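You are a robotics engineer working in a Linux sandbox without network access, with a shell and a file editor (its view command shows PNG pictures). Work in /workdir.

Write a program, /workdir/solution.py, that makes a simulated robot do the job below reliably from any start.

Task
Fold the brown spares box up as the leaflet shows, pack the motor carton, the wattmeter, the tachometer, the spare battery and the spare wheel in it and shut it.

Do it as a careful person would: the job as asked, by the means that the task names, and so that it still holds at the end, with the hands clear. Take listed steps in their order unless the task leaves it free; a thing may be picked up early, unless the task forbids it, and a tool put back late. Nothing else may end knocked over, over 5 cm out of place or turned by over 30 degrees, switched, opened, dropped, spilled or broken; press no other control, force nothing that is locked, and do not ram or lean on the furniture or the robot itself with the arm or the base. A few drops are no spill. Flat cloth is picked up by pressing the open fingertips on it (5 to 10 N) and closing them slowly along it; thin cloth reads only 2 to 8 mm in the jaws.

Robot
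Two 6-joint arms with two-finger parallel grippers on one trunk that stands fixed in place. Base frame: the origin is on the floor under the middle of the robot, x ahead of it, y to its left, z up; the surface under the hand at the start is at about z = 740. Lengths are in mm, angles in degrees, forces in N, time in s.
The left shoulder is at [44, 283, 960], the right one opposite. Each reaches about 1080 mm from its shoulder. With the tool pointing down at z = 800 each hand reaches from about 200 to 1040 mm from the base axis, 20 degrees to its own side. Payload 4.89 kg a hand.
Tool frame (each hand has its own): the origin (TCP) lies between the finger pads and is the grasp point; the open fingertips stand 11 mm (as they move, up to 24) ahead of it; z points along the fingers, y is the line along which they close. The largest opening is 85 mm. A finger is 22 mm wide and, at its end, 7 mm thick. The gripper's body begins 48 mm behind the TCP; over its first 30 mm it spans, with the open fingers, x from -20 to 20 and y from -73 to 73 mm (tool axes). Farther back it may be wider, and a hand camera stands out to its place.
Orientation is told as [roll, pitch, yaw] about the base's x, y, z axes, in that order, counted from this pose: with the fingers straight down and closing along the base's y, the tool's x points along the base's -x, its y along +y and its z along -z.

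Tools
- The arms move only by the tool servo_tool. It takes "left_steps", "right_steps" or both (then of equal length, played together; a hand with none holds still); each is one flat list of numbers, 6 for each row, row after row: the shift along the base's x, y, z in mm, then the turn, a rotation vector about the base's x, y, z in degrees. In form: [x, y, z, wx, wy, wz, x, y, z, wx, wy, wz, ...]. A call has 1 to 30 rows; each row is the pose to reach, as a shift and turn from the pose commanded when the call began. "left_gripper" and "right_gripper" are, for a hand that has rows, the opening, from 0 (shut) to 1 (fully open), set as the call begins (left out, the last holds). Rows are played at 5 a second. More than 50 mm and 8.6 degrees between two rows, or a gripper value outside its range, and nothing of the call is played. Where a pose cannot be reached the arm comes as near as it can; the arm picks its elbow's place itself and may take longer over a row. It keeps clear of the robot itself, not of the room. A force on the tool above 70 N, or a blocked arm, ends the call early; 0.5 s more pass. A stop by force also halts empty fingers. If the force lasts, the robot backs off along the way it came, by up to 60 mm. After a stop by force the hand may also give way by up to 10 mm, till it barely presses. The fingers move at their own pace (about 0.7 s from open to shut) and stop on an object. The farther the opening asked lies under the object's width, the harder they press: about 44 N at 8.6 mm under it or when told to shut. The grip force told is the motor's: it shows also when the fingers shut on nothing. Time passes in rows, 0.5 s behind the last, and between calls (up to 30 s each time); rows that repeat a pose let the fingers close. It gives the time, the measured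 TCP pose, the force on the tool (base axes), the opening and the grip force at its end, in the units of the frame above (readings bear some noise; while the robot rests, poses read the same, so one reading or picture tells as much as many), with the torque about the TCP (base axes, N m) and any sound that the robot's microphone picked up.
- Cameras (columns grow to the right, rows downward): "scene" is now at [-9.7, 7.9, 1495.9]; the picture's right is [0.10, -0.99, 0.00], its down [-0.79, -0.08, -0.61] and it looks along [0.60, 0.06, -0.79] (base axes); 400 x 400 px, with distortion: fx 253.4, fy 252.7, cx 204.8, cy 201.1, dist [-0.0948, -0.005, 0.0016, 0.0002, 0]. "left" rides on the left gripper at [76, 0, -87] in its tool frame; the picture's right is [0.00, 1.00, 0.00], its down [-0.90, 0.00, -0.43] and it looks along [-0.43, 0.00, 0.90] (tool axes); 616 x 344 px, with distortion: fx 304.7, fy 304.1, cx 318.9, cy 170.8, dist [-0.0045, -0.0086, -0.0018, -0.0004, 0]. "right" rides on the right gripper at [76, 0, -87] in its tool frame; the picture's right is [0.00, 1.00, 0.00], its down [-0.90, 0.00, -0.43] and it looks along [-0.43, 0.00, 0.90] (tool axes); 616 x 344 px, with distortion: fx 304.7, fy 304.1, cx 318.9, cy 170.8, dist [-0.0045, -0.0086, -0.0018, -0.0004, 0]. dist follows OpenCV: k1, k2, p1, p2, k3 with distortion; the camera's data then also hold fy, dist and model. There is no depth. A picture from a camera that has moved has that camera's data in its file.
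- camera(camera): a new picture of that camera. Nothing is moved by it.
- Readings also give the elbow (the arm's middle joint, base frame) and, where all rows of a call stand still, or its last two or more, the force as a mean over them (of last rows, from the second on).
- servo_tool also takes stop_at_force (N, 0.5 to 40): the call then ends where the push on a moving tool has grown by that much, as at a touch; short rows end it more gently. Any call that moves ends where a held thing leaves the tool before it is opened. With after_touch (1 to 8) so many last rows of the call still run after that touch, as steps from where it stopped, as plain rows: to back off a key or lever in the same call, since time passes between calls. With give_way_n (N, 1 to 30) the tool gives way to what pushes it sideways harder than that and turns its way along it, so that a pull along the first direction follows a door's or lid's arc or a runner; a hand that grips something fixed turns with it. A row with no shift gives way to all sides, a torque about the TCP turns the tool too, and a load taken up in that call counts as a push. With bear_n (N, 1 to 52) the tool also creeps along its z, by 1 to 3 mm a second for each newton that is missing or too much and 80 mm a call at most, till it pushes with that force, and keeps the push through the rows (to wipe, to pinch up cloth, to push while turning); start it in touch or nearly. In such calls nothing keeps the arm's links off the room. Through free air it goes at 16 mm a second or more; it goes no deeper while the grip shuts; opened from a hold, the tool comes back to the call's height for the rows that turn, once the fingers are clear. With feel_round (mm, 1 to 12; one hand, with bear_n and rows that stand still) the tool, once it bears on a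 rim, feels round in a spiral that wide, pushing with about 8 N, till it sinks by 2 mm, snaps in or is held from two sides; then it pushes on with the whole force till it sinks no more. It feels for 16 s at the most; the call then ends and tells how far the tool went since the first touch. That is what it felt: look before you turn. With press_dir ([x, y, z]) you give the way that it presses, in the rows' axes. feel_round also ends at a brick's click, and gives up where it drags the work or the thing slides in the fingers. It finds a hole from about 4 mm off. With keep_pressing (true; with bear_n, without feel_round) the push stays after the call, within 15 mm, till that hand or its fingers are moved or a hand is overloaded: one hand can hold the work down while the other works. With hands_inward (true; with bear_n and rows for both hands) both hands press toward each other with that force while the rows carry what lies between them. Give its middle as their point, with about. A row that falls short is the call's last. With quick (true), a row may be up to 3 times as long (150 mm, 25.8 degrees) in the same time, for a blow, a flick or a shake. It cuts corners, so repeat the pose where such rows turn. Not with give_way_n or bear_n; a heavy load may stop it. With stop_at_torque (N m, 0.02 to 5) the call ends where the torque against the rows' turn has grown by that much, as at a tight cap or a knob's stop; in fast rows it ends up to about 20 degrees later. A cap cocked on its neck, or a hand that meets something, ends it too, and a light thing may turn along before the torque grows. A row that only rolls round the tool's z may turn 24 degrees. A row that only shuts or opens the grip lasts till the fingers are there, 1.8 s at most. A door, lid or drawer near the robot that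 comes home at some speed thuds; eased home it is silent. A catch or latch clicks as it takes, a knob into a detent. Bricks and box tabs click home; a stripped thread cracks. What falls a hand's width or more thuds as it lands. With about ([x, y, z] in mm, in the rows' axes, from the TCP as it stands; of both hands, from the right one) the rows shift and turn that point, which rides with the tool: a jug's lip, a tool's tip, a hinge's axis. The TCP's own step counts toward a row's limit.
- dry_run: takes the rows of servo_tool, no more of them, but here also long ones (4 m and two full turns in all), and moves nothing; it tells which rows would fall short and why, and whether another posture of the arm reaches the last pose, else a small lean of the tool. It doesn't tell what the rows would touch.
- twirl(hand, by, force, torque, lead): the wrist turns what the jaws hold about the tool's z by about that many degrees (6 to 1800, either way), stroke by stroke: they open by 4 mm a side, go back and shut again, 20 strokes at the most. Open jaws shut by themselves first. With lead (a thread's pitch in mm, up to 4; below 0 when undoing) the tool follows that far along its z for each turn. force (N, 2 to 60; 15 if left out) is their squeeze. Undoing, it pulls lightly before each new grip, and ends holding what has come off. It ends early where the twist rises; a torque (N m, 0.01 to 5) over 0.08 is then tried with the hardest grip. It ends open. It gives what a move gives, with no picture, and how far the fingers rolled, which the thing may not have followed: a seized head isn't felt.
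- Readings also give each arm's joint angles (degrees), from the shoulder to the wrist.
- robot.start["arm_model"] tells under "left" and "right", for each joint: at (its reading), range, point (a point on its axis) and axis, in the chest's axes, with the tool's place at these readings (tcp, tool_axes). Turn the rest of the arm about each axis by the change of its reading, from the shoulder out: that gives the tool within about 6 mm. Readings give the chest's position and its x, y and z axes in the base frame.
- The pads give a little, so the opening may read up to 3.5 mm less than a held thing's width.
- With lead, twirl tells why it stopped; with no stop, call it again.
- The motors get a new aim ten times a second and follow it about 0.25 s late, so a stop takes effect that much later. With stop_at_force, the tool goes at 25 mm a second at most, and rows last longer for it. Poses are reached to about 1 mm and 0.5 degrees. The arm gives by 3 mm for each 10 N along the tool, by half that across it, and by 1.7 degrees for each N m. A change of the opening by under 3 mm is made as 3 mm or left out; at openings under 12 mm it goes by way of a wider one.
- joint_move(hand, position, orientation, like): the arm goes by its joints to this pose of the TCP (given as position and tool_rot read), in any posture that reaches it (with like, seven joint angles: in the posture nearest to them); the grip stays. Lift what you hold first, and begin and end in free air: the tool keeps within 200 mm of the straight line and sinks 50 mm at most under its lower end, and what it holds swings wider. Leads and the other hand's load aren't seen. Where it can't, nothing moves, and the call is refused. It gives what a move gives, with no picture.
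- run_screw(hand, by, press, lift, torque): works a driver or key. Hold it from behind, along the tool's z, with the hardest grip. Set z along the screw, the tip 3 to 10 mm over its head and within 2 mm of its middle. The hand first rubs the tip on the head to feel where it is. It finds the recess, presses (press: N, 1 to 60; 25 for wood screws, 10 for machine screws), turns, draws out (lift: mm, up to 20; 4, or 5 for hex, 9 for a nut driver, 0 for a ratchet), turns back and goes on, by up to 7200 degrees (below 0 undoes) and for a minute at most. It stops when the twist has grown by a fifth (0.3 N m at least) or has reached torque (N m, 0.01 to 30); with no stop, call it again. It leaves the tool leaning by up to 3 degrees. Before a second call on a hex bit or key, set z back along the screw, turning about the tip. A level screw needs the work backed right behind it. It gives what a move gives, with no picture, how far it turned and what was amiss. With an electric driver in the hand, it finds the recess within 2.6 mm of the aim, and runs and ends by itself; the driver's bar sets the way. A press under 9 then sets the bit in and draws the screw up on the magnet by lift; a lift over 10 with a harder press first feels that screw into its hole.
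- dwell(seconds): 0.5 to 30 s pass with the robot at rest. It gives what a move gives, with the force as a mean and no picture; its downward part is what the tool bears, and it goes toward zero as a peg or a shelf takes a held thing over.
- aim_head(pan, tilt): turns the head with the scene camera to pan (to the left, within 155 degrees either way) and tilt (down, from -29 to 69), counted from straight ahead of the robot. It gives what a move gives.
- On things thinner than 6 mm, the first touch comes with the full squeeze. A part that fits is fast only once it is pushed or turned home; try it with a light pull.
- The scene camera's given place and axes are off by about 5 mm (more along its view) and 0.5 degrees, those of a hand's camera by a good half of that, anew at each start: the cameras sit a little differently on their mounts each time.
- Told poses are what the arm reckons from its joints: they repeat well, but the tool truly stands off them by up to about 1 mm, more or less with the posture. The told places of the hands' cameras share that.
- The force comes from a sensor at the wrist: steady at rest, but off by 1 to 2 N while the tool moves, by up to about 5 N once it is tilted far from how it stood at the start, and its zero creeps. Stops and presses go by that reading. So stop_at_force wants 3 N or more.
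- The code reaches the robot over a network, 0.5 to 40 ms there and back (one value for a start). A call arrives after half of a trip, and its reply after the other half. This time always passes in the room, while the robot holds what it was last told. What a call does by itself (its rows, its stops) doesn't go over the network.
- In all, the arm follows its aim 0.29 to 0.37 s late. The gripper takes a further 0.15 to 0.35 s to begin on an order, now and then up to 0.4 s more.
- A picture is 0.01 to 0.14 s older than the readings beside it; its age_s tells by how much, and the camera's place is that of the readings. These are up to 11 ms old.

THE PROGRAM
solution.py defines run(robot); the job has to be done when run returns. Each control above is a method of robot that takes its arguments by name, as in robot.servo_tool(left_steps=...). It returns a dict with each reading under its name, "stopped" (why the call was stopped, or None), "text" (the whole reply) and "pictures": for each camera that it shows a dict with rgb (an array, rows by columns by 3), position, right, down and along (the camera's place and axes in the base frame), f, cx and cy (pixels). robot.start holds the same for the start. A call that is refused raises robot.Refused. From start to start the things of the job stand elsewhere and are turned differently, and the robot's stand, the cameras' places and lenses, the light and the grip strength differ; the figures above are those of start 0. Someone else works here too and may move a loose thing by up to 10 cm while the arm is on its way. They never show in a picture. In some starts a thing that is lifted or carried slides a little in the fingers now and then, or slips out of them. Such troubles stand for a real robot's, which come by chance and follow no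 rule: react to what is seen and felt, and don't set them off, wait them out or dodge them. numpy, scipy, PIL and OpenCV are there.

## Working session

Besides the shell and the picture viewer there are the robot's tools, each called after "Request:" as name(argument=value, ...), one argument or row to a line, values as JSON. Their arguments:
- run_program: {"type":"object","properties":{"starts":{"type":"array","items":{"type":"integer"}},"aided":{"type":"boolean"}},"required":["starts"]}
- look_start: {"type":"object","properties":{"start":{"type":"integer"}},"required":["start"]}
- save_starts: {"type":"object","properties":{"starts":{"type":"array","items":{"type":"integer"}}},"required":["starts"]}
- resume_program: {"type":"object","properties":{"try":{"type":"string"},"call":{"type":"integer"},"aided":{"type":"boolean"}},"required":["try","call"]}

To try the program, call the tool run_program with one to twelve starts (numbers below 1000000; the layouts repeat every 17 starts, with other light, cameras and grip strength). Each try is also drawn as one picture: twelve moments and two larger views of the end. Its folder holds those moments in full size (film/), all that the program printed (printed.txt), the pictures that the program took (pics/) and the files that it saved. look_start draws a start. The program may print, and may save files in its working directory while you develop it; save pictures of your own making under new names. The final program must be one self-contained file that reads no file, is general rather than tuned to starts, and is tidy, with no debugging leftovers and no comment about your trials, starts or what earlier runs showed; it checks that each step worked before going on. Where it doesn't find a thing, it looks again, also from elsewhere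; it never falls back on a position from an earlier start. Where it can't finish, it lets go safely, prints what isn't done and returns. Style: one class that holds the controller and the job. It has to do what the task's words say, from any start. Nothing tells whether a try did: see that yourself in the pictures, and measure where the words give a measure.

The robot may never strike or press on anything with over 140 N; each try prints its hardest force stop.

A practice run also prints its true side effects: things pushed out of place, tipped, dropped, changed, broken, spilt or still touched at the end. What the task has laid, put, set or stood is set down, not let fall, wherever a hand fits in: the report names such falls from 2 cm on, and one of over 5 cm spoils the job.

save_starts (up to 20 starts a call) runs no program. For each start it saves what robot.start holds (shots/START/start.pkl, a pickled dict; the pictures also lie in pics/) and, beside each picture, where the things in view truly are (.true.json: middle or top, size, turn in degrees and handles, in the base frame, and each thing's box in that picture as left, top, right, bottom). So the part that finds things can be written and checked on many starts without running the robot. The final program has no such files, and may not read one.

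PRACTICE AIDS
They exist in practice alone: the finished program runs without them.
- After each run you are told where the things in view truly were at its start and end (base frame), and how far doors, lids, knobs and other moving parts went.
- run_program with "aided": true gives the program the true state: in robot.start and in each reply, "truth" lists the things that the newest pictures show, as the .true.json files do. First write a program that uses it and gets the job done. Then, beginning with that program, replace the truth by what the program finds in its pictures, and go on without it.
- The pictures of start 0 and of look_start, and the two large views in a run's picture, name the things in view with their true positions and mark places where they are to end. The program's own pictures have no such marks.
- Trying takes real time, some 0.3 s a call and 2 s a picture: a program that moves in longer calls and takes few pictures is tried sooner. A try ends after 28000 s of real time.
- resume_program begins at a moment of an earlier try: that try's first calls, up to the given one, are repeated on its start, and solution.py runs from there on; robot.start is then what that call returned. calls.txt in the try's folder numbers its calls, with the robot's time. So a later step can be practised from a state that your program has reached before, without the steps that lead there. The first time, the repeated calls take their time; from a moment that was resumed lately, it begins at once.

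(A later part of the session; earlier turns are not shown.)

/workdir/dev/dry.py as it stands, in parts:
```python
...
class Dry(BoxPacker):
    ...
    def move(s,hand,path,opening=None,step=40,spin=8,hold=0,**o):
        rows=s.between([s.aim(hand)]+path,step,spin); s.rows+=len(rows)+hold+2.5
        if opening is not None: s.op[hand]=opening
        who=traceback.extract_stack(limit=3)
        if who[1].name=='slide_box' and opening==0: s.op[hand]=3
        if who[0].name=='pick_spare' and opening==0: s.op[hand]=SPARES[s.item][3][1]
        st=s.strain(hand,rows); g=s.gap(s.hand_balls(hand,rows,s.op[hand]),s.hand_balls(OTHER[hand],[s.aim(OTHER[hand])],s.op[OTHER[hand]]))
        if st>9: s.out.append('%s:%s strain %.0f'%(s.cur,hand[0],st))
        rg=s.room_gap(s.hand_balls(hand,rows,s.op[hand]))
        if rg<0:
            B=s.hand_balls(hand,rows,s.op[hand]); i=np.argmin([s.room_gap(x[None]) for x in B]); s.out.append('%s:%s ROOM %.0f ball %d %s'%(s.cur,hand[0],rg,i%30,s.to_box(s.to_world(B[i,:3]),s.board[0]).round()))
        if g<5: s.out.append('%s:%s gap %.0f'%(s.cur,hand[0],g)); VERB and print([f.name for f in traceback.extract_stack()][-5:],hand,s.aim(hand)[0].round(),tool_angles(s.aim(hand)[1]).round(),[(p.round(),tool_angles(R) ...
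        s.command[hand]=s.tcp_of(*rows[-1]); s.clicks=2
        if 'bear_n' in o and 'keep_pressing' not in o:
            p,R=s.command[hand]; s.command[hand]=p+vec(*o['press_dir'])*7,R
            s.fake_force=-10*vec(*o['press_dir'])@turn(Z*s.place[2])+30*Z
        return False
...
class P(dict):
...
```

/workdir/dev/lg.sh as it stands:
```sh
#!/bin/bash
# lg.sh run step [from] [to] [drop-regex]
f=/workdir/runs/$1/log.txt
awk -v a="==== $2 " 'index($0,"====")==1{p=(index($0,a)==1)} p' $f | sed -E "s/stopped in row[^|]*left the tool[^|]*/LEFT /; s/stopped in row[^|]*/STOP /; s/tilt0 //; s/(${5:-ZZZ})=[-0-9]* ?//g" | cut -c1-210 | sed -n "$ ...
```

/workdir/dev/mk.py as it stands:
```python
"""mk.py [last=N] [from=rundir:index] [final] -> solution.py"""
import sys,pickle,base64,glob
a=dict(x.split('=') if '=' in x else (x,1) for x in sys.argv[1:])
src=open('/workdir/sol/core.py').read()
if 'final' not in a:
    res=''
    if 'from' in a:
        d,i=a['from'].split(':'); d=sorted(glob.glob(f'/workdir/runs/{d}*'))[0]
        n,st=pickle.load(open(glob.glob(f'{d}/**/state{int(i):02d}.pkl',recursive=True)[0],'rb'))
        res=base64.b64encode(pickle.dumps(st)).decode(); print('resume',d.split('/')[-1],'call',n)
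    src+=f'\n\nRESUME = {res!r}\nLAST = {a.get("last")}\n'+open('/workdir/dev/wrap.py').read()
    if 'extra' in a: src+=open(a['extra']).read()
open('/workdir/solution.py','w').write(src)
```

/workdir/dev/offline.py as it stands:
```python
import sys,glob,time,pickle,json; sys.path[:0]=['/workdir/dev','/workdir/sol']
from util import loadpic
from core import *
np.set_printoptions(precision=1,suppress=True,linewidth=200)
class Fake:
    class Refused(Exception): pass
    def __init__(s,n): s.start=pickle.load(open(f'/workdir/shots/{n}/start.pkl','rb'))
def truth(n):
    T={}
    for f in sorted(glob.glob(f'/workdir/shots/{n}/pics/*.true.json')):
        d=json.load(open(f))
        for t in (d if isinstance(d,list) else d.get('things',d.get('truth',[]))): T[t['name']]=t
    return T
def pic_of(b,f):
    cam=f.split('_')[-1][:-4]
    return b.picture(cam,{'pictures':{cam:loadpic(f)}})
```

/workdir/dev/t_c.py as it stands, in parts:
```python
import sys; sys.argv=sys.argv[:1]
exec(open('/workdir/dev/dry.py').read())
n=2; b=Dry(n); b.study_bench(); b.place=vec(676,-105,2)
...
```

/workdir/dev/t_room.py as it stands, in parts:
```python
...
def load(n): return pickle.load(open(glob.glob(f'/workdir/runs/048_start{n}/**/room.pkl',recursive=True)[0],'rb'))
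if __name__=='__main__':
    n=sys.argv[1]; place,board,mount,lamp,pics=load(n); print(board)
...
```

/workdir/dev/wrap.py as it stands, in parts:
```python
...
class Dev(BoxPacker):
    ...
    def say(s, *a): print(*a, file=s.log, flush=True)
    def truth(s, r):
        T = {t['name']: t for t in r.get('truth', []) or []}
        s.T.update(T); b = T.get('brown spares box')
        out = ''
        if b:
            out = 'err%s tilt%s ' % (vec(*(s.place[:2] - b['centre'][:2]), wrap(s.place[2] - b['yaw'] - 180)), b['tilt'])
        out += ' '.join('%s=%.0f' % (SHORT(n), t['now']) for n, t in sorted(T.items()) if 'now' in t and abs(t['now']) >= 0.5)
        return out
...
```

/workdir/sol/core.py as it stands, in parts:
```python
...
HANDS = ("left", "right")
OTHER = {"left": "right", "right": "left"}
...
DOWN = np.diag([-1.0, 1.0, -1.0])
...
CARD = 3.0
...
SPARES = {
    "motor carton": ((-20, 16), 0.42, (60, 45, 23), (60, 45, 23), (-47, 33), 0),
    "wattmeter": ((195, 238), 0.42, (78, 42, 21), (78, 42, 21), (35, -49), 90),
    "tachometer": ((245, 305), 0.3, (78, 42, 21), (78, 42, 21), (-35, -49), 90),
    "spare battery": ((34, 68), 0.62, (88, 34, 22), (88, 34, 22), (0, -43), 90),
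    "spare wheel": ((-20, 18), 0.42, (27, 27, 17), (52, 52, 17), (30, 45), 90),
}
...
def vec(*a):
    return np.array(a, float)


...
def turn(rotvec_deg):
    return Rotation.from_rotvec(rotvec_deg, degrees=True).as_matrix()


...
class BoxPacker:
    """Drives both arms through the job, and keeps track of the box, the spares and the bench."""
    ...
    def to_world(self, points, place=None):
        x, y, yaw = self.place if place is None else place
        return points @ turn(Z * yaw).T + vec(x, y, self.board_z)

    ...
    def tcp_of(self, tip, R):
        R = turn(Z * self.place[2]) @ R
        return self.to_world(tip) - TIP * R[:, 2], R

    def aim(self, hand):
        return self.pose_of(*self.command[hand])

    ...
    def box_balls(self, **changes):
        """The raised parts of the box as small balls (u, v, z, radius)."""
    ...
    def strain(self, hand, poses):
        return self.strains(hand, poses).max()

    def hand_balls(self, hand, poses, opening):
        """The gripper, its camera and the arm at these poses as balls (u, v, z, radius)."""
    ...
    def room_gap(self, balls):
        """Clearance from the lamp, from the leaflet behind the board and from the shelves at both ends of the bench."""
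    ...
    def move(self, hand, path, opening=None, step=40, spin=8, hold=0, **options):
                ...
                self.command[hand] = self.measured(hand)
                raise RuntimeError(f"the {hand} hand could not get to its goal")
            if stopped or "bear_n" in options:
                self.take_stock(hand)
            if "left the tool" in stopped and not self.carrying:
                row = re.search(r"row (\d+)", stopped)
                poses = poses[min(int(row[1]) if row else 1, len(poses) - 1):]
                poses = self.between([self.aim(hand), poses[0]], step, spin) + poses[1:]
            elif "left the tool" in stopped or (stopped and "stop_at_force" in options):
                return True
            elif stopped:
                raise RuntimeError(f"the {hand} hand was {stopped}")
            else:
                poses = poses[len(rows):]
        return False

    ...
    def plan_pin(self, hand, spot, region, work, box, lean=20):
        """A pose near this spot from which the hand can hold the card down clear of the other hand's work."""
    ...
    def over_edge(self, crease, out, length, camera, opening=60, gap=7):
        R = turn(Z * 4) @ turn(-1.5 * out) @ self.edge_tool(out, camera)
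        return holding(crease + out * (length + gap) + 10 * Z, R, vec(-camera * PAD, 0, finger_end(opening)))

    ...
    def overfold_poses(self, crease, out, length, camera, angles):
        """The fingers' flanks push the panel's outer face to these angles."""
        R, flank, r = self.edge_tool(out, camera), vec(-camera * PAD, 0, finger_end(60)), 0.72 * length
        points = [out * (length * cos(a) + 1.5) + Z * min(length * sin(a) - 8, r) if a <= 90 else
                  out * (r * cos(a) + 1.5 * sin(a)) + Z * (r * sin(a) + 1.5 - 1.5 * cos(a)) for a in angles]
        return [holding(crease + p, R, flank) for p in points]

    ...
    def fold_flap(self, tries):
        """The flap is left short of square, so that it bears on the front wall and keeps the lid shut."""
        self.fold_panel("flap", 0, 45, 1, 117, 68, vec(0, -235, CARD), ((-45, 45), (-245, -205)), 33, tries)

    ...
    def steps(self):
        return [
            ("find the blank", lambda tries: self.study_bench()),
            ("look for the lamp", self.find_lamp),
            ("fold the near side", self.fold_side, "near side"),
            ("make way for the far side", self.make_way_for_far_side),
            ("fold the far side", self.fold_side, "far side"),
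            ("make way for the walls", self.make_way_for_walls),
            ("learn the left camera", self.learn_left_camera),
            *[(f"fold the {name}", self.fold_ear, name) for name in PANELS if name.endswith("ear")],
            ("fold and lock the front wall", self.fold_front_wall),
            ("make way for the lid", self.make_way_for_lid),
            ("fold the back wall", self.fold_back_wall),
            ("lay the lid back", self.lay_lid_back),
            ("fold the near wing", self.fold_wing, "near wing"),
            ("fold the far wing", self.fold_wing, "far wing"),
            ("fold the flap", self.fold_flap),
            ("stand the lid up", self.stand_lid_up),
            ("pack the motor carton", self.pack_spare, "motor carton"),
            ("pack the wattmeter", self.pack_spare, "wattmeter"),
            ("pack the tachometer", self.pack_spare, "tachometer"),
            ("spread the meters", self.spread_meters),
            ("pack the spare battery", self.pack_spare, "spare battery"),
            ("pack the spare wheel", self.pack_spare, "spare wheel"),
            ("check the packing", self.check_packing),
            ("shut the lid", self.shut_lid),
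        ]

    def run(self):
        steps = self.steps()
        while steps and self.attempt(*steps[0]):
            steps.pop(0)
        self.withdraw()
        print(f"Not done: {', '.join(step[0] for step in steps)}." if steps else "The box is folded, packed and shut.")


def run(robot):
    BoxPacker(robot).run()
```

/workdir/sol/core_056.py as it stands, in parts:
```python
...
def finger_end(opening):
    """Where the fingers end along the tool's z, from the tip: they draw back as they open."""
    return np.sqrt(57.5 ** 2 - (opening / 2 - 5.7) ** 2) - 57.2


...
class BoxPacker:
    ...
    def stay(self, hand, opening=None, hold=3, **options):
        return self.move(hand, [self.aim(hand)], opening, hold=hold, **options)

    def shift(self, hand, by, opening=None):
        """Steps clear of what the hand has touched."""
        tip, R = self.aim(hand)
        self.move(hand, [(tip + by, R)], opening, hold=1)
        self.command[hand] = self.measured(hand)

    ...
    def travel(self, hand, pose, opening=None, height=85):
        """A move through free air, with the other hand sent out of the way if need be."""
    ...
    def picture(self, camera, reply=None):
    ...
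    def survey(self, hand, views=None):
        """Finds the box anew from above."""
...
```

```bash
cd /workdir && cat > dev/syn.py <<'E'
# dry runs on made-up layouts: robot place in the board frame (x,y), yaw of the board, box offset
import sys; args=sys.argv[1:]; sys.argv=sys.argv[:1]
exec(open('/workdir/dev/dry.py').read())
class Syn(Dry):
    def __init__(s,rx,ry,yaw,off=(5,42,0),n=1):
        super().__init__(n); s.pins=[]
        c=-turn(Z*yaw)@vec(rx,ry,0); s.B=vec(*c[:2],yaw)
        W=lambda u,v:s.to_world(vec(u,v,0),s.B)
        s.P=vec(*W(*off[:2])[:2],yaw+off[2])
        s.T={m:dict(centre=W(u,v),yaw=yaw+a) for m,(u,v,a) in {'motor carton':(98,395,90),'wattmeter':(8,395,90),'tachometer':(-82,395,90),'spare battery':(110,290,20),'spare wheel':(-72,297,90)}.items()}
    def study_bench(s): BoxPacker.study_bench(s)
    def find_blank(s): s.place=s.P.copy()
    def search_box(s,p): pass
    def measure_board(s,p): s.board=s.B.copy(),vec(169,449)
    def move(s,hand,path,*a,**o):
        if s.board is None:
            s.board=s.B.copy(),vec(169,449)
            try: super().move(hand,path,*a,**o)
            finally: s.board=None
            if 'stop_at_force' in o: s.command[hand]=s.tcp_of(vec(0,0,CARD),DOWN); return True
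            return False
        return super().move(hand,path,*a,**o)
def short(b):
    import re
    out={}
    for o in b.out:
        if re.match(r'(cart|watt|tach|whee|batt)\[|way-?1|stay',o) or 'keeps the lid' in o or ('lamp:' in o and 'ROOM' in o): continue
        m=re.match(r'(.*(?:strain|gap|ROOM)) (-?\d+)',o)
        if m: out[m[1]]=(max if 'strain' in m[1] else min)(out.get(m[1],int(m[2])),int(m[2]))
        else: out[o]=''
    return ' | '.join(f'{k} {v}'.replace('fold the ','').replace('pack the ','') for k,v in out.items())
if __name__=='__main__':
  for a in args:
    v=list(map(float,a.split(',')))
    b=Syn(*v[:3],*([v[3:]] if v[3:] else []))
    import io,contextlib
    with contextlib.redirect_stdout(io.StringIO()): b.run()
    print(a,b.scout[0],'::',short(b)[:int(os.environ.get('W',330))],flush=True)
E
cd dev; export OMP_NUM_THREADS=1; (python3 syn.py -780,-15,0 -780,180,0 -620,-15,0 -620,180,0 -590,100,0 -680,220,0 -680,-50,0 -700,120,0,35,10,-8 -700,120,0,-30,70,8 > /tmp/a.txt & python3 syn.py -737,119,-45 -680,120,-45 -630,150,-45 -780,60,-45 -680,20,-45 -737,170,-45 -737,119,45 -630,120,45 -680,0,45 > /tmp/b.txt; wait); cat /tmp/a.txt /tmp/b.txt
```

```text
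-780,-15,0 l :: to[-67. -59.]+9  | make way for the far side: the side was not gripped  | far side:r strain 103 | make way for the walls: the side was not gripped  | far back ear:r strain 26 | fold and lock the front wall:l strain 33 | to[-31.  91.]+0  | make way for the lid:l strain 30 | make way for the lid: the side was not gripped  | back w
-780,180,0 l :: find the blank:l ROOM -13 | find the blank:l strain 9 | to[-55.  16.]+9  | make way for the far side: the side was not gripped  | far side:r strain 30 | make way for the walls: the side was not gripped  | near front ear:l strain 21 | far front ear:r strain 57 | fold and lock the front wall:l strain 21 | to[-55. 121.]+0  | make w
-620,-15,0 l :: to[ 5. 76.]+0  | make way for the lid: the side was not gripped  | motor carton: the motor carton was not gripped squarely  | wattmeter: the wattmeter was not gripped squarely  | tachometer: the tachometer was not gripped squarely  | spare battery: the spare battery was not gripped squarely  | spare wheel: the spare wheel was no
-620,180,0 l :: find the blank:l ROOM -74 | motor carton: the motor carton was not gripped squarely  | wattmeter: the wattmeter was not gripped squarely  | tachometer: the tachometer was not gripped squarely  | spare battery: the spare battery was not gripped squarely  | spare wheel: the spare wheel was not gripped squarely 
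-590,100,0 l :: motor carton: the motor carton was not gripped squarely  | wattmeter: the wattmeter was not gripped squarely  | tachometer: the tachometer was not gripped squarely  | spare battery: the spare battery was not gripped squarely  | spare wheel: the spare wheel was not gripped squarely 
-680,220,0 l :: find the blank:l ROOM -70 | to[-55.  61.]+0  | make way for the lid: the side was not gripped  | motor carton: the motor carton was not gripped squarely  | wattmeter: the wattmeter was not gripped squarely  | tachometer: the tachometer was not gripped squarely  | spread the meters:l strain 10 | spare battery: the spare battery w
-680,-50,0 l :: to[-31.  16.]+0  | make way for the far side: the side was not gripped  | far side:r strain 34 | make way for the walls: the side was not gripped  | to[ 5. 91.]+0  | make way for the lid: the side was not gripped  | back wall:r ROOM -12 | motor carton: the motor carton was not gripped squarely  | wattmeter: the wattmeter was not
-700,120,0,35,10,-8 l :: find the blank:l ROOM -14 | to[-19. -59.]+0  | make way for the far side: the side was not gripped  | far side:r ROOM -12 | make way for the walls: the side was not gripped  | far front ear:l strain 27 | fold and lock the front wall:l strain 21 | to[ 5. 46.]+0  | make way for the lid:l strain 17 | make way for the lid: the side 
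-700,120,0,-30,70,8 l :: find the blank:l ROOM -14 | to[-43.   1.]+9  | make way for the walls: the side was not gripped  | motor carton: the motor carton was not gripped squarely  | wattmeter: the wattmeter was not gripped squarely  | tachometer: the tachometer was not gripped squarely  | spare battery: the spare battery was not gripped squarely  | spa
-737,119,-45 r :: to[-115.  181.]+27  | make way for the walls: the tachometer was not gripped squarely  | learn the left camera:l strain 137 | near front ear: there is no room to hold the card down  | far front ear: there is no room to hold the card down  | near back ear:l strain 100 | fold and lock the front wall:l strain 191 | to[-115.  226.]+
-680,120,-45 r :: near side:r strain 27 | to[-91. 241.]+27  | make way for the walls: the wattmeter was not gripped squarely  | learn the left camera:l strain 85 | near front ear: there is no room to hold the card down  | far front ear:l strain 48 | near back ear:r strain 43 | fold and lock the front wall:l strain 138 | to[-79. 226.]+27  | make w
-630,150,-45 r :: find the blank:r strain 24 | look for the lamp:r strain 30 | near side:r strain 85 | far side:r strain 18 | to[ -7. 226.]+18  | make way for the walls: the motor carton was not gripped squarely  | learn the left camera:r strain 24 | learn the left camera:l strain 50 | near front ear:r strain 24 | near front ear: there is no room
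-780,60,-45 r :: near side: there is no room to hold the card down  | to[-115.  211.]+27  | make way for the walls: the wattmeter was not gripped squarely  | learn the left camera:l strain 162 | near front ear: there is no room to hold the card down  | far front ear:l strain 132 | fold and lock the front wall:l strain 217 | to[-115.  211.]+18  |
-680,20,-45 r :: to[-79. 106.]+27  | make way for the walls: the spare wheel was not gripped squarely  | learn the left camera:l strain 57 | near front ear: there is no room to hold the card down  | far front ear:l strain 29 | fold and lock the front wall:l strain 111 | to[-31. 211.]+9  | make way for the lid:l strain 115 | make way for the lid:
-737,170,-45 r :: near side: there is no room to hold the card down  | to[-103.  226.]+27  | make way for the walls: the wattmeter was not gripped squarely  | learn the left camera:l strain 154 | near front ear: there is no room to hold the card down  | far front ear:l strain 115 | fold and lock the front wall:l strain 207 | to[-115.  211.]+27  |
-737,119,45 l :: find the blank:r strain 160 | near side:r strain 151 | to[-115.  -59.]+9  | make way for the far side:r strain 151 | make way for the far side: the side was not gripped  | far side:r strain 287 | make way for the walls:r strain 151 | make way for the walls: the side was not gripped  | near front ear:r strain 46 | near back ear: 
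-630,120,45 l :: find the blank:l strain 245 | find the blank:l ROOM -139 | find the blank:r strain 61 | look for the lamp:l strain 29 | near side:r strain 50 | to[-115.  -59.]+9  | make way for the far side:r strain 50 | make way for the far side: the side was not gripped  | far side:l ROOM -11 | far side:r strain 183 | make way for the walls:r
-680,0,45 l :: find the blank:r strain 147 | look for the lamp:l strain 92 | near side:r strain 64 | near side: there is no room to hold the card down  | to[-103.  -59.]+0  | make way for the far side:r strain 64 | make way for the far side: the side was not gripped  | far side:r strain 263 | make way for the walls:r strain 128 | make way for 
```

```bash
cd /workdir && python3 - <<'E'
s=open('dev/dry.py').read()
s=s.replace("who=traceback.extract_stack(limit=3)","who=[f for f in traceback.extract_stack(limit=5) if f.name!='move']; who=who[-2:]")
open('dev/dry.py','w').write(s)
E
cd dev; export OMP_NUM_THREADS=1; (W=420 python3 syn.py -780,-15,0 -780,180,0 -620,-15,0 -620,180,0 -590,100,0 -680,220,0 -680,-50,0 -700,120,0,35,10,-8 -700,120,0,-30,70,8 > /tmp/a.txt & W=420 python3 syn.py -737,119,-45 -680,120,-45 -630,150,-45 -780,60,-45 -680,20,-45 -737,170,-45  > /tmp/b.txt; wait); cat /tmp/a.txt /tmp/b.txt
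```

```text
-780,-15,0 l :: to[-67. -59.]+9  | to[-67.  76.]+9 
-780,180,0 l :: find the blank:l ROOM -13 | find the blank:l strain 9 | to[-55.  16.]+9  | to[-67. 136.]+9 
-620,-15,0 l :: to[ 5. 76.]+0 
-620,180,0 l :: find the blank:l ROOM -74
-590,100,0 l :: 
-680,220,0 l :: find the blank:l ROOM -70 | to[-55.  61.]+0 
-680,-50,0 l :: to[-31.  16.]+0  | to[-31.  91.]+0 
-700,120,0,35,10,-8 l :: find the blank:l ROOM -14 | to[-19. -59.]+0  | to[-19.  31.]+0 
-700,120,0,-30,70,8 l :: find the blank:l ROOM -14 | to[-43.   1.]+9  | to[-43.  31.]+9 
-737,119,-45 r :: to[-115.  181.]+27  | aside[ 111. -401.]  | aside[   1. -401.]  | to[-115.  211.]+27 
-680,120,-45 r :: near side:r strain 27 | to[-91. 241.]+27  | aside[ 111. -401.]  | aside[   1. -401.]  | aside[-109. -401.]  | make way for the walls:r strain 14 | aside[111. 309.]  | far front ear:l ROOM -31 | near back ear:l ROOM -9 | fold and lock the front wall:l ROOM -3 | to[-79. 226.]+27  | far wing:r ROOM -4
-630,150,-45 r :: find the blank:r strain 24 | look for the lamp:r strain 30 | near side:r strain 85 | far side:r strain 18 | to[ -7. 226.]+18  | aside[ 111. -401.]  | make way for the walls:r strain 67 | aside[-109. -401.]  | aside[   1. -401.]  | aside[  61. -351.]  | aside[ -59. -391.]  | far front ear: the hands would meet  | to[-79. 121.]+27  | make way for the lid:r strain 45 | back wall:r strain 45 | near wing:r strain 29 | nea
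-780,60,-45 r :: near side: there is no room to hold the card down  | to[-115.  211.]+27  | aside[ 111. -401.]  | aside[   1. -401.]  | aside[-109. -401.]  | fold and lock the front wall:l strain 24 | to[-115.  211.]+18  | back wall:l strain 24
-680,20,-45 r :: to[-79. 106.]+27  | aside[ 111. -401.]  | to[-91. 211.]+27 
-737,170,-45 r :: near side: there is no room to hold the card down  | to[-103.  226.]+27  | aside[ 111. -401.]  | aside[   1. -401.]  | aside[-109. -401.]  | aside[101. 299.]  | to[-115.  211.]+27  | flap: there is no room to hold the card down 
```

```bash
cd /workdir/dev; export OMP_NUM_THREADS=1; cat > /tmp/s2.py <<'E'
import sys; sys.argv=['x']
src=open('/workdir/dev/syn.py').read().replace("if __name__=='__main__':","if 0:")
exec(src)
import io,contextlib
for rx,ry,n in ((-620,180,1),(-680,220,1),(-700,120,1),(-634,155,0),(-638,144,1),(-680,179,3),(-738,159,7),(-632,152,10),(-678,160,12),(-683,155,15),(-623,123,14),(-638,123,8)):
    b=Syn(rx,ry,0,n=n); b.cur='x'
    b.study_bench(); print(rx,ry,n,b.home['left'][0],[o for o in b.out],'left at',b.aim('left')[0])
E
python3 /tmp/s2.py; grep -h "make_room      L" ../runs/05[456]_*/log.txt | awk '$1<25' | cut -c1-70
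```

```text
-620 180 1 [444.  341.4 992.8] ['x:l ROOM -74 ball 20 [-294.  633.  480.]', 'x:l ROOM -1 ball 24 [-393.  560.  594.]', 'x:l ROOM -1 ball 24 [-394.  560.  594.]'] left at [ 20. 290. 200.]
-680 220 1 [444.  341.4 992.8] ['x:l ROOM -70 ball 20 [-325.  646.  478.]', 'x:l ROOM -4 ball 24 [-388.  563.  553.]', 'x:l ROOM -0 ball 24 [-395.  578.  560.]'] left at [ 20. 290. 200.]
-700 120 1 [444.  341.4 992.8] ['x:l ROOM -14 ball 20 [-374.  573.  480.]'] left at [ 20. 290. 200.]
-634 155 0 [ 510.4  231.5 1044. ] [] left at [ 20. 290. 200.]
-638 144 1 [444.  341.4 992.8] ['x:l ROOM -38 ball 20 [-312.  597.  480.]'] left at [ 20. 290. 200.]
-680 179 3 [ 611.8  362.4 1015.3] ['x:l ROOM -94 ball 20 [-185.  653.  502.]'] left at [ 20. 290. 200.]
-738 159 7 [628.5 341.2 991.2] ['x:l ROOM -58 ball 20 [-221.  617.  478.]'] left at [ 20. 290. 200.]
-632 152 10 [ 452.8  329.8 1088.7] ['x:l ROOM -38 ball 20 [-293.  597.  576.]'] left at [ 20. 290. 200.]
-678 160 12 [ 663.3  349.2 1093. ] ['x:l ROOM -66 ball 20 [-127.  625.  580.]'] left at [ 20. 290. 200.]
-683 155 15 [ 459.6  320.6 1079.3] ['x:l ROOM -34 ball 20 [-334.  593.  566.]'] left at [ 20. 290. 200.]
-623 123 14 [ 494.2  337.1 1063.5] ['x:l ROOM -15 ball 20 [-243.  574.  550.]'] left at [ 20. 290. 200.]
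-638 123 8 [679.2 335.9 991.1] ['x:l ROOM -19 ball 20 [-69. 578. 478.]'] left at [ 20. 290. 200.]
```

```bash
cd /workdir; cat dev/x_drop.py | head -30
```

```text
DROPS = {"motor carton": ((58, -58), 25, 60), "wattmeter": ((20, 78), -90, 62), "spare battery": ((-45, -30), -60, 60), "spare wheel": ((-30, 93), -90, 62)}
_pack = BoxPacker.pack_spare
def pack_spare(s, name, tries):
    if tries == 0 and name in DROPS:
        at, tw, z = DROPS.pop(name)
        s.pick_spare(name)
        s.carry(name, (vec(*at, 80), tool(tw)))
        s.move(s.scout, [(vec(*at, z + 4), tool(tw))])
        s.carrying = None
        s.stay(s.scout, s.opening(s.scout) + 25)
        s.shift(s.scout, 50 * Z)
        s.picture(s.scout); s.truth(s.last); t = s.T[name]
        s.say('    TRUE', name, s.to_box(vec(*t['centre'])), t['yaw'] - s.place[2], t['tilt'])
        s.tumbled.add(name)
        raise RuntimeError("dropped on purpose")
    _pack(s, name, tries)
BoxPacker.pack_spare = pack_spare
```

```bash
cd /workdir
cat > dev/x_drag.py <<'E'

def drag_test(s, tries):
    for force, by, opening in ((8, vec(-40, 30, 0), 85), (16, vec(40, -30, 10), 85), (25, vec(-30, 0, -10), 85)):
        s.survey("right")
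        R = DOWN
        tip = vec(0, -40, CARD + finger_end(opening))
        s.travel("right", (tip + 8 * Z, R), opening)
        s.stay("right", hold=4, bear_n=force, press_dir=[0, 0, -1])
        tip = s.aim("right")[0]
        s.place = vec(*s.to_world(by * vec(1, 1, 0))[:2], s.place[2] + by[2])
        s.move("right", [(tip, R)], step=6, spin=1.5, hold=1, bear_n=force, press_dir=[0, 0, -1])
        s.shift("right", 60 * Z)
        s.picture("right"); s.say('AFTER', force, by, s.truth(s.last), s.T.get('packing board', {}).get('centre'))
    s.survey("right")
_steps = BoxPacker.steps
BoxPacker.steps = lambda s: _steps(s)[:1] + [("drag", lambda t: drag_test(s, t))]
E
python3 dev/mk.py extra=dev/x_drag.py
```

```text
(no output)
```

Request:
run_program(
  starts=[1],
  aided=true,
)

```text
start 1: the program ran to its end; ended at 80 s after 45 calls; force stops 0; side effects: none; picture: runs/057_start1/film.png
truly, at the start (base frame, mm): brown spares box middle [640.0, -114.0, 756.0], turned 179.0 degrees; motor carton middle [733.0, 239.0, 766.0], turned -91.0 degrees; brown spares box inside top [640.0, -115.0, 758.0], turned 179.0 degrees; wattmeter middle [643.0, 240.0, 765.0], turned -91.0 degrees; tachometer middle [553.0, 240.0, 765.0], turned -91.0 degrees; spare battery middle [736.0, 128.0, 766.0], turned -178.0 degrees; spare wheel middle [562.0, 142.0, 763.0], turned -91.0 degrees; brown spares box right side middle [522.0, -113.0, 756.0], turned to 0.0 degrees (shut 90.0, open 0.0); brown spares box right back ear middle [521.0, -235.0, 756.0], turned to 0.0 degrees (shut 90.0, open 0.0); packing board middle [635.0, -155.0, 747.0], turned -91.0 degrees; brown spares box back wall middle [639.0, -237.0, 756.0], turned to -0.0 degrees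 (shut 90.0, open 0.0); brown spares box right front ear middle [523.0, 10.0, 756.0], turned to -0.0 degrees (shut 90.0, open 0.0); brown spares box front wall middle [641.0, 10.0, 756.0], turned to -0.0 degrees (shut 90.0, open 0.0); brown spares box right lid wing middle [530.0, -358.0, 756.0], turned to 0.0 degrees (shut 90.0, open 0.0); brown spares box wall top middle [641.0, 39.0, 756.0], turned to -0.0 degrees (shut 90.0, open 0.0); brown spares box left side middle [758.0, -115.0, 756.0], turned to 0.0 degrees (shut 90.0, open 0.0)
truly, at the end (base frame, mm): brown spares box middle [640.0, -114.0, 756.0], turned 179.0 degrees; motor carton middle [733.0, 239.0, 766.0], turned -91.0 degrees; brown spares box inside top [640.0, -116.0, 758.0], turned 179.0 degrees; wattmeter middle [643.0, 240.0, 765.0], turned -91.0 degrees; tachometer middle [553.0, 240.0, 765.0], turned -91.0 degrees; spare battery middle [736.0, 128.0, 766.0], turned -178.0 degrees; spare wheel middle [562.0, 142.0, 763.0], turned -91.0 degrees; brown spares box right back ear middle [520.0, -235.0, 757.0], turned to 0.1 degrees (shut 90.0, open 0.0); brown spares box inner wall middle [642.0, 68.0, 757.0], turned to -0.0 degrees (shut 90.0, open 0.0); brown spares box right side middle [522.0, -113.0, 757.0], turned to 0.1 degrees (shut 90.0, open 0.0); brown spares box wall top middle [642.0, 39.0, 757.0], turned to -0.0 degrees (shut 90.0, open 0.0); brown spares box back wall middle [638.0, -237.0, 757.0], turned to 0.1 degrees (shut 90.0, open 0.0); packing board middle [635.0, -155.0, 747.0], turned -91.0 degrees; brown spares box front wall middle [641.0, 9.0, 757.0], turned to 0.1 degrees (shut 90.0, open 0.0); brown spares box right lid wing middle [529.0, -358.0, 757.0], turned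 to 0.0 degrees (shut 90.0, open 0.0); brown spares box left front ear middle [759.0, 7.0, 757.0], turned to -0.0 degrees (shut 90.0, open 0.0)
truly, parts that move: brown spares box right side turns from 90 (shut) to 0 (open) degrees: 0 at the start, 0 to 0.1 on the way, 0.1 at the end; brown spares box right back ear turns from 90 (shut) to 0 (open) degrees: 0 at the start, 0 to 0.1 on the way, 0.1 at the end; brown spares box back wall turns from 90 (shut) to 0 (open) degrees: -0 at the start, -0 to 0.1 on the way, 0.1 at the end; brown spares box right front ear turns from 90 (shut) to 0 (open) degrees: -0 at the start, -0 to -0 on the way, -0 at the end; brown spares box front wall turns from 90 (shut) to 0 (open) degrees: -0 at the start, -0 to 0.1 on the way, 0.1 at the end; brown spares box right lid wing turns from 90 (shut) to 0 (open) degrees: 0 at the start, 0 to 0 on the way, 0 at the end; brown spares box wall top turns from 90 (shut) to 0 (open) degrees: -0 at the start, -0 to -0 on the way, -0 at the end; brown spares box left side turns from 90 (shut) to 0 (open) degrees: 0 at the start, 0 to 0.1 on the way, 0.1 at the end
The box is folded, packed and shut.
t=80
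```

```bash
cd /workdir && dev/lg.sh 057_start1 1 1 40
```

```text
==== 1 drag (call 23)
 24  47.8 picture_from   R tip[-60.  -89.8 220. ] F[-0.5  0.8 -1.6] o85.1 | err[0.  0.1 0.5] 
 25 PIC right
    FIT [ 640.1 -113.8   -0.5] (235, 0)  | err[0.1 0.2 0.5] 
 26  50.4 drag_test      R tip[  0.2 -40.3  -2.2] F[-0.1 -0.   0.3] o85.1 | err[0.1 0.2 0.5] 
 27  52.0 drag_test      R tip[  0.2 -40.1 -11. ] F[-2.2 -0.6  9.3] o85.7 | err[0.1 0.2 0.5] 
 28  54.7 drag_test      R tip[  2.6 -41.5 -11.5] F[ 4.7 -2.8  7.8] o86.1 | err[-38.6  29.5   0.5] 
 29  56.0 drag_test      R tip[ -0.1 -39.7  45.8] F[ 0.1 -0.4 -0.2] o85.1 | err[-38.6  29.5   0.5] 
 30 PIC right
AFTER 8 [-40.  30.   0.] err[-38.6  29.5   0.5]  [635.0, -155.0, 747.0]
 31  58.2 picture_from   R tip[-59.6 -90.6 219.4] F[ 0.3  0.8 -0.8] o85.1 | err[-38.6  29.5   0.5] 
 32 PIC right
    FIT [599.7 -93.4   0.9] (2, 79)  | err[-39.3  19.6   1.9] 
    FIT [ 639.4 -113.3   -0.5] (224, 0)  | err[ 0.4 -0.3  0.5] 
 33  61.1 drag_test      R tip[ -0.8 -39.6  -2.2] F[ 0.4 -0.5 -0.1] o85.1 | err[ 0.4 -0.3  0.5] 
 34  62.8 drag_test      R tip[ -0.8 -39.4 -11.3] F[-4.7 -1.3 16.9] o85.7 | err[ 0.4 -0.3  0.5] 
 35  65.7 drag_test      R tip[ -1.6 -36.5 -12.2] F[-7.1  6.9 14.7] o86.8 | err[ 38.1 -29.7  10.5] 
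 36  66.9 drag_test      R tip[ -0.7 -40.   41.3] F[ 0.2  0.3 -0.7] o85.1 | err[ 38.1 -29.7  10.5] 
 37 PIC right
AFTER 16 [ 40. -30.  10.] err[ 38.1 -29.7  10.5]  [635.0, -155.0, 747.0]
 38  69.2 picture_from   R tip[-59.9 -90.  220.4] F[ 0.5  0.2 -0.8] o85.1 | err[ 38.1 -29.7  10.5] 
 39 PIC right
    FIT [ 673.5 -132.9    9.7] (14, 29)  | err[ 32.5 -18.9  10.7] 
    FIT [ 640.7 -114.3   -0.6] (133, 0)  | err[-0.3 -0.3  0.4] 
 40  72.1 drag_test      R tip[ -0.4 -39.7  -2.2] F[-0.1 -0.1 -0.3] o85.1 | err[-0.3 -0.3  0.4] 
 41  73.8 drag_test      R tip[ -0.4 -39.4 -11.3] F[-7.4 -1.8 24.9] o85.7 | err[-0.3 -0.3  0.4] 
 42  76.0 drag_test      R tip[  8.1 -38.3 -14.2] F[14.6  1.6 21.7] o88.0 | err[-29.3  -0.   -9.6] 
 43  77.3 drag_test      R tip[ -0.4 -39.8  34.5] F[ 0.2  0.6 -0.3] o85.1 | err[-29.3  -0.   -9.6] 
 44 PIC right
AFTER 25 [-30.   0. -10.] err[-29.3  -0.   -9.6]  [635.0, -155.0, 747.0]
 45  79.8 picture_from   R tip[-59.4 -90.3 219.7] F[-0.4  0.4 -0.2] o85.1 | err[-29.3  -0.   -9.6] 
 46 PIC right
    FIT [ 618.2 -116.6   -7.6] (23, 80)  | err[-21.8  -2.6  -6.6] 
    FIT [ 640.4 -114.2   -0.7] (227, 0)  | err[ 0.4 -0.2  0.3] 
```

```bash
cd /workdir/dev; export OMP_NUM_THREADS=1; cat > /tmp/s3.py <<'E'
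import sys; A=sys.argv[1:]; sys.argv=['x']
exec(open('/workdir/dev/syn.py').read().replace("if __name__=='__main__':","if 0:"))
yaw=float(A[0])
for rx in (-630,-680,-730,-780):
  for ry in (0,60,120,170):
    b=Syn(rx,ry,yaw); b.place=b.P.copy(); b.board=b.B.copy(),vec(169,449); b.lamp=b.to_world(vec(145,505,247),b.B)
    ok=[]
    for w in HANDS:
      for name,cam in (('near side',1),('far side',-1)):
        for along in (-25,-55,25,55):
          crease,out=b.crease(name); crease=crease+along*V
          arc=b.overfold_poses(crease,out,54,cam,np.linspace(55,152,12))
          work=[b.over_edge(crease,out,54,cam)]+arc[::2]+arc[-1:]
          balls=b.hand_balls(w,work,60)
          if b.strain(w,work)>5 or b.room_gap(balls)<0: continue
          box=np.concatenate([b.box_balls()]+[b.box_balls(**{name:a}) for a in (45,90,125,152)])
          sv=1 if w=='right' else -1
          try:
            p=b.plan_pin(OTHER[w],vec(35*cam,65*sv,CARD),(tuple(sorted((-10*cam,70*cam))),(-85,85)),balls,box,25)
            ok.append('%s%s%+d:%s'%(w[0].upper(),name[0],along,p[0][:2].round().astype(int)))
          except RuntimeError: pass
    print(yaw,rx,ry,*ok[:6],flush=True)
E
(python3 /tmp/s3.py 45 > /tmp/a.txt & python3 /tmp/s3.py -45 > /tmp/b.txt; wait); cat /tmp/a.txt /tmp/b.txt
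```

```text
45.0 -630 0 Ln-25:[ 10 -85] Ln-55:[ 50 -85] Lf-25:[-35 -65] Lf-55:[-70 -85] Lf+25:[-35 -65] Lf+55:[-35 -65]
45.0 -630 60 Ln-25:[ 30 -85] Ln-55:[ 50 -85] Ln+25:[ 35 -65] Ln+55:[ 35 -65] Lf-25:[-35 -65] Lf-55:[-70 -85]
45.0 -630 120 Ln-25:[ 30 -85] Ln-55:[ 50 -85] Ln+25:[ 35 -65] Ln+55:[ 35 -65] Lf-25:[-35 -65] Lf-55:[-70 -85]
45.0 -630 170 Ln-25:[ 30 -85] Ln-55:[ 50 -85] Ln+25:[ 35 -65] Ln+55:[ 35 -65] Lf-25:[-35 -65] Lf-55:[-70 -85]
45.0 -680 0 Ln-25:[ 10 -85] Ln-55:[ 70 -85] Ln+25:[ 10 -85] Lf-25:[-35 -65] Lf-55:[-70 -85] Lf+25:[-35 -65]
45.0 -680 60 Ln-25:[ 10 -85] Ln-55:[ 70 -85] Ln+25:[ 10 -85] Ln+55:[ 10 -85] Lf-25:[-35 -65] Lf-55:[-70 -85]
45.0 -680 120 Ln-25:[ 10 -85] Ln-55:[ 70 -85] Ln+25:[ 30 -85] Ln+55:[ 35 -65] Lf-25:[-35 -65] Lf-55:[-70 -85]
45.0 -680 170 Ln-25:[ 10 -85] Ln-55:[ 70 -85] Ln+25:[ 35 -65] Ln+55:[ 35 -65] Lf-25:[-35 -65] Lf-55:[-70 -85]
45.0 -730 0 Ln+25:[-10 -85] Ln+55:[-10 -85] Lf-25:[-35 -65] Lf-55:[-50 -85] Lf+25:[-35 -65] Lf+55:[-35 -65]
45.0 -730 60 Ln+25:[-10 -85] Ln+55:[-10 -85] Lf-25:[-35 -65] Lf-55:[-50 -85] Lf+25:[-35 -65] Lf+55:[-35 -65]
45.0 -730 120 Ln+25:[ 10 -85] Ln+55:[-10 -85] Lf-25:[-50 -85] Lf-55:[-50 -85] Lf+25:[-35 -65] Lf+55:[-35 -65]
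45.0 -730 170 Ln-25:[ 70 -85] Ln+25:[ 10 -85] Ln+55:[-10 -85] Lf-25:[-50 -85] Lf-55:[-50 -85] Lf+25:[-35 -65]
45.0 -780 0 Lf-25:[-50 -85] Lf-55:[-50 -85] Lf+25:[-50 -85] Lf+55:[-50 -85]
45.0 -780 60 Lf-25:[-35 -65] Lf-55:[-35 -65] Lf+25:[-35 -65] Lf+55:[-35 -65]
45.0 -780 120 Lf-25:[-35 -65] Lf-55:[-35 -65] Lf+25:[-35 -65] Lf+55:[-35 -65]
45.0 -780 170 Lf-25:[-35 -65] Lf-55:[-50 -85] Lf+25:[-35 -65] Lf+55:[-35 -65]
-45.0 -630 0 Ln+25:[ 35 -65] Ln+55:[ 35 -65] Rn-25:[35 65] Rn-55:[35 65] Rn+25:[30 85] Rn+55:[50 85]
-45.0 -630 60 Ln+55:[ 35 -65] Rn+25:[10 85] Rn+55:[50 85] Rf-25:[-35  65] Rf-55:[-35  65] Rf+25:[-35  65]
-45.0 -630 120 Rn+55:[50 85] Rf-25:[-35  65] Rf-55:[-35  65] Rf+25:[-35  65] Rf+55:[-70  85]
-45.0 -630 170 Rf-25:[-35  65] Rf-55:[-35  65] Rf+25:[-35  65] Rf+55:[-70  85]
-45.0 -680 0 Ln+55:[ 35 -65] Rn-25:[10 85] Rn-55:[10 85] Rn+25:[30 85] Rn+55:[70 85] Rf-25:[-35  65]
-45.0 -680 60 Rn-25:[10 85] Rn+25:[10 85] Rn+55:[70 85] Rf-25:[-35  65] Rf-55:[-35  65] Rf+25:[-35  65]
-45.0 -680 120 Rn+25:[50 85] Rn+55:[70 85] Rf-25:[-35  65] Rf-55:[-35  65] Rf+25:[-35  65] Rf+55:[-50  85]
-45.0 -680 170 Rf-25:[-35  65] Rf-55:[-35  65] Rf+25:[-50  85] Rf+55:[-50  85]
-45.0 -730 0 Rn-25:[-10  85] Rn-55:[-10  85] Rf-25:[-35  65] Rf-55:[-35  65] Rf+25:[-35  65] Rf+55:[-50  85]
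-45.0 -730 60 Rn-25:[-10  85] Rn-55:[-10  85] Rf-25:[-35  65] Rf-55:[-35  65] Rf+25:[-35  65] Rf+55:[-50  85]
-45.0 -730 120 Rn-55:[-10  85] Rf-25:[-35  65] Rf-55:[-35  65] Rf+25:[-35  65] Rf+55:[-50  85]
-45.0 -730 170 Rf-25:[-35  65] Rf-55:[-35  65] Rf+25:[-35  65] Rf+55:[-35  65]
-45.0 -780 0 Rf-25:[-35  65] Rf-55:[-35  65] Rf+25:[-35  65] Rf+55:[-35  65]
-45.0 -780 60 Rf-25:[-70  85] Rf-55:[-70  85] Rf+25:[-70  85] Rf+55:[-70  85]
-45.0 -780 120 Rf-25:[-70  85] Rf-55:[-70  85] Rf+25:[-70  85] Rf+55:[-70  85]
-45.0 -780 170 Rf-25:[-70  85] Rf-55:[-70  85] Rf+25:[-70  85] Rf+55:[-70  85]
```

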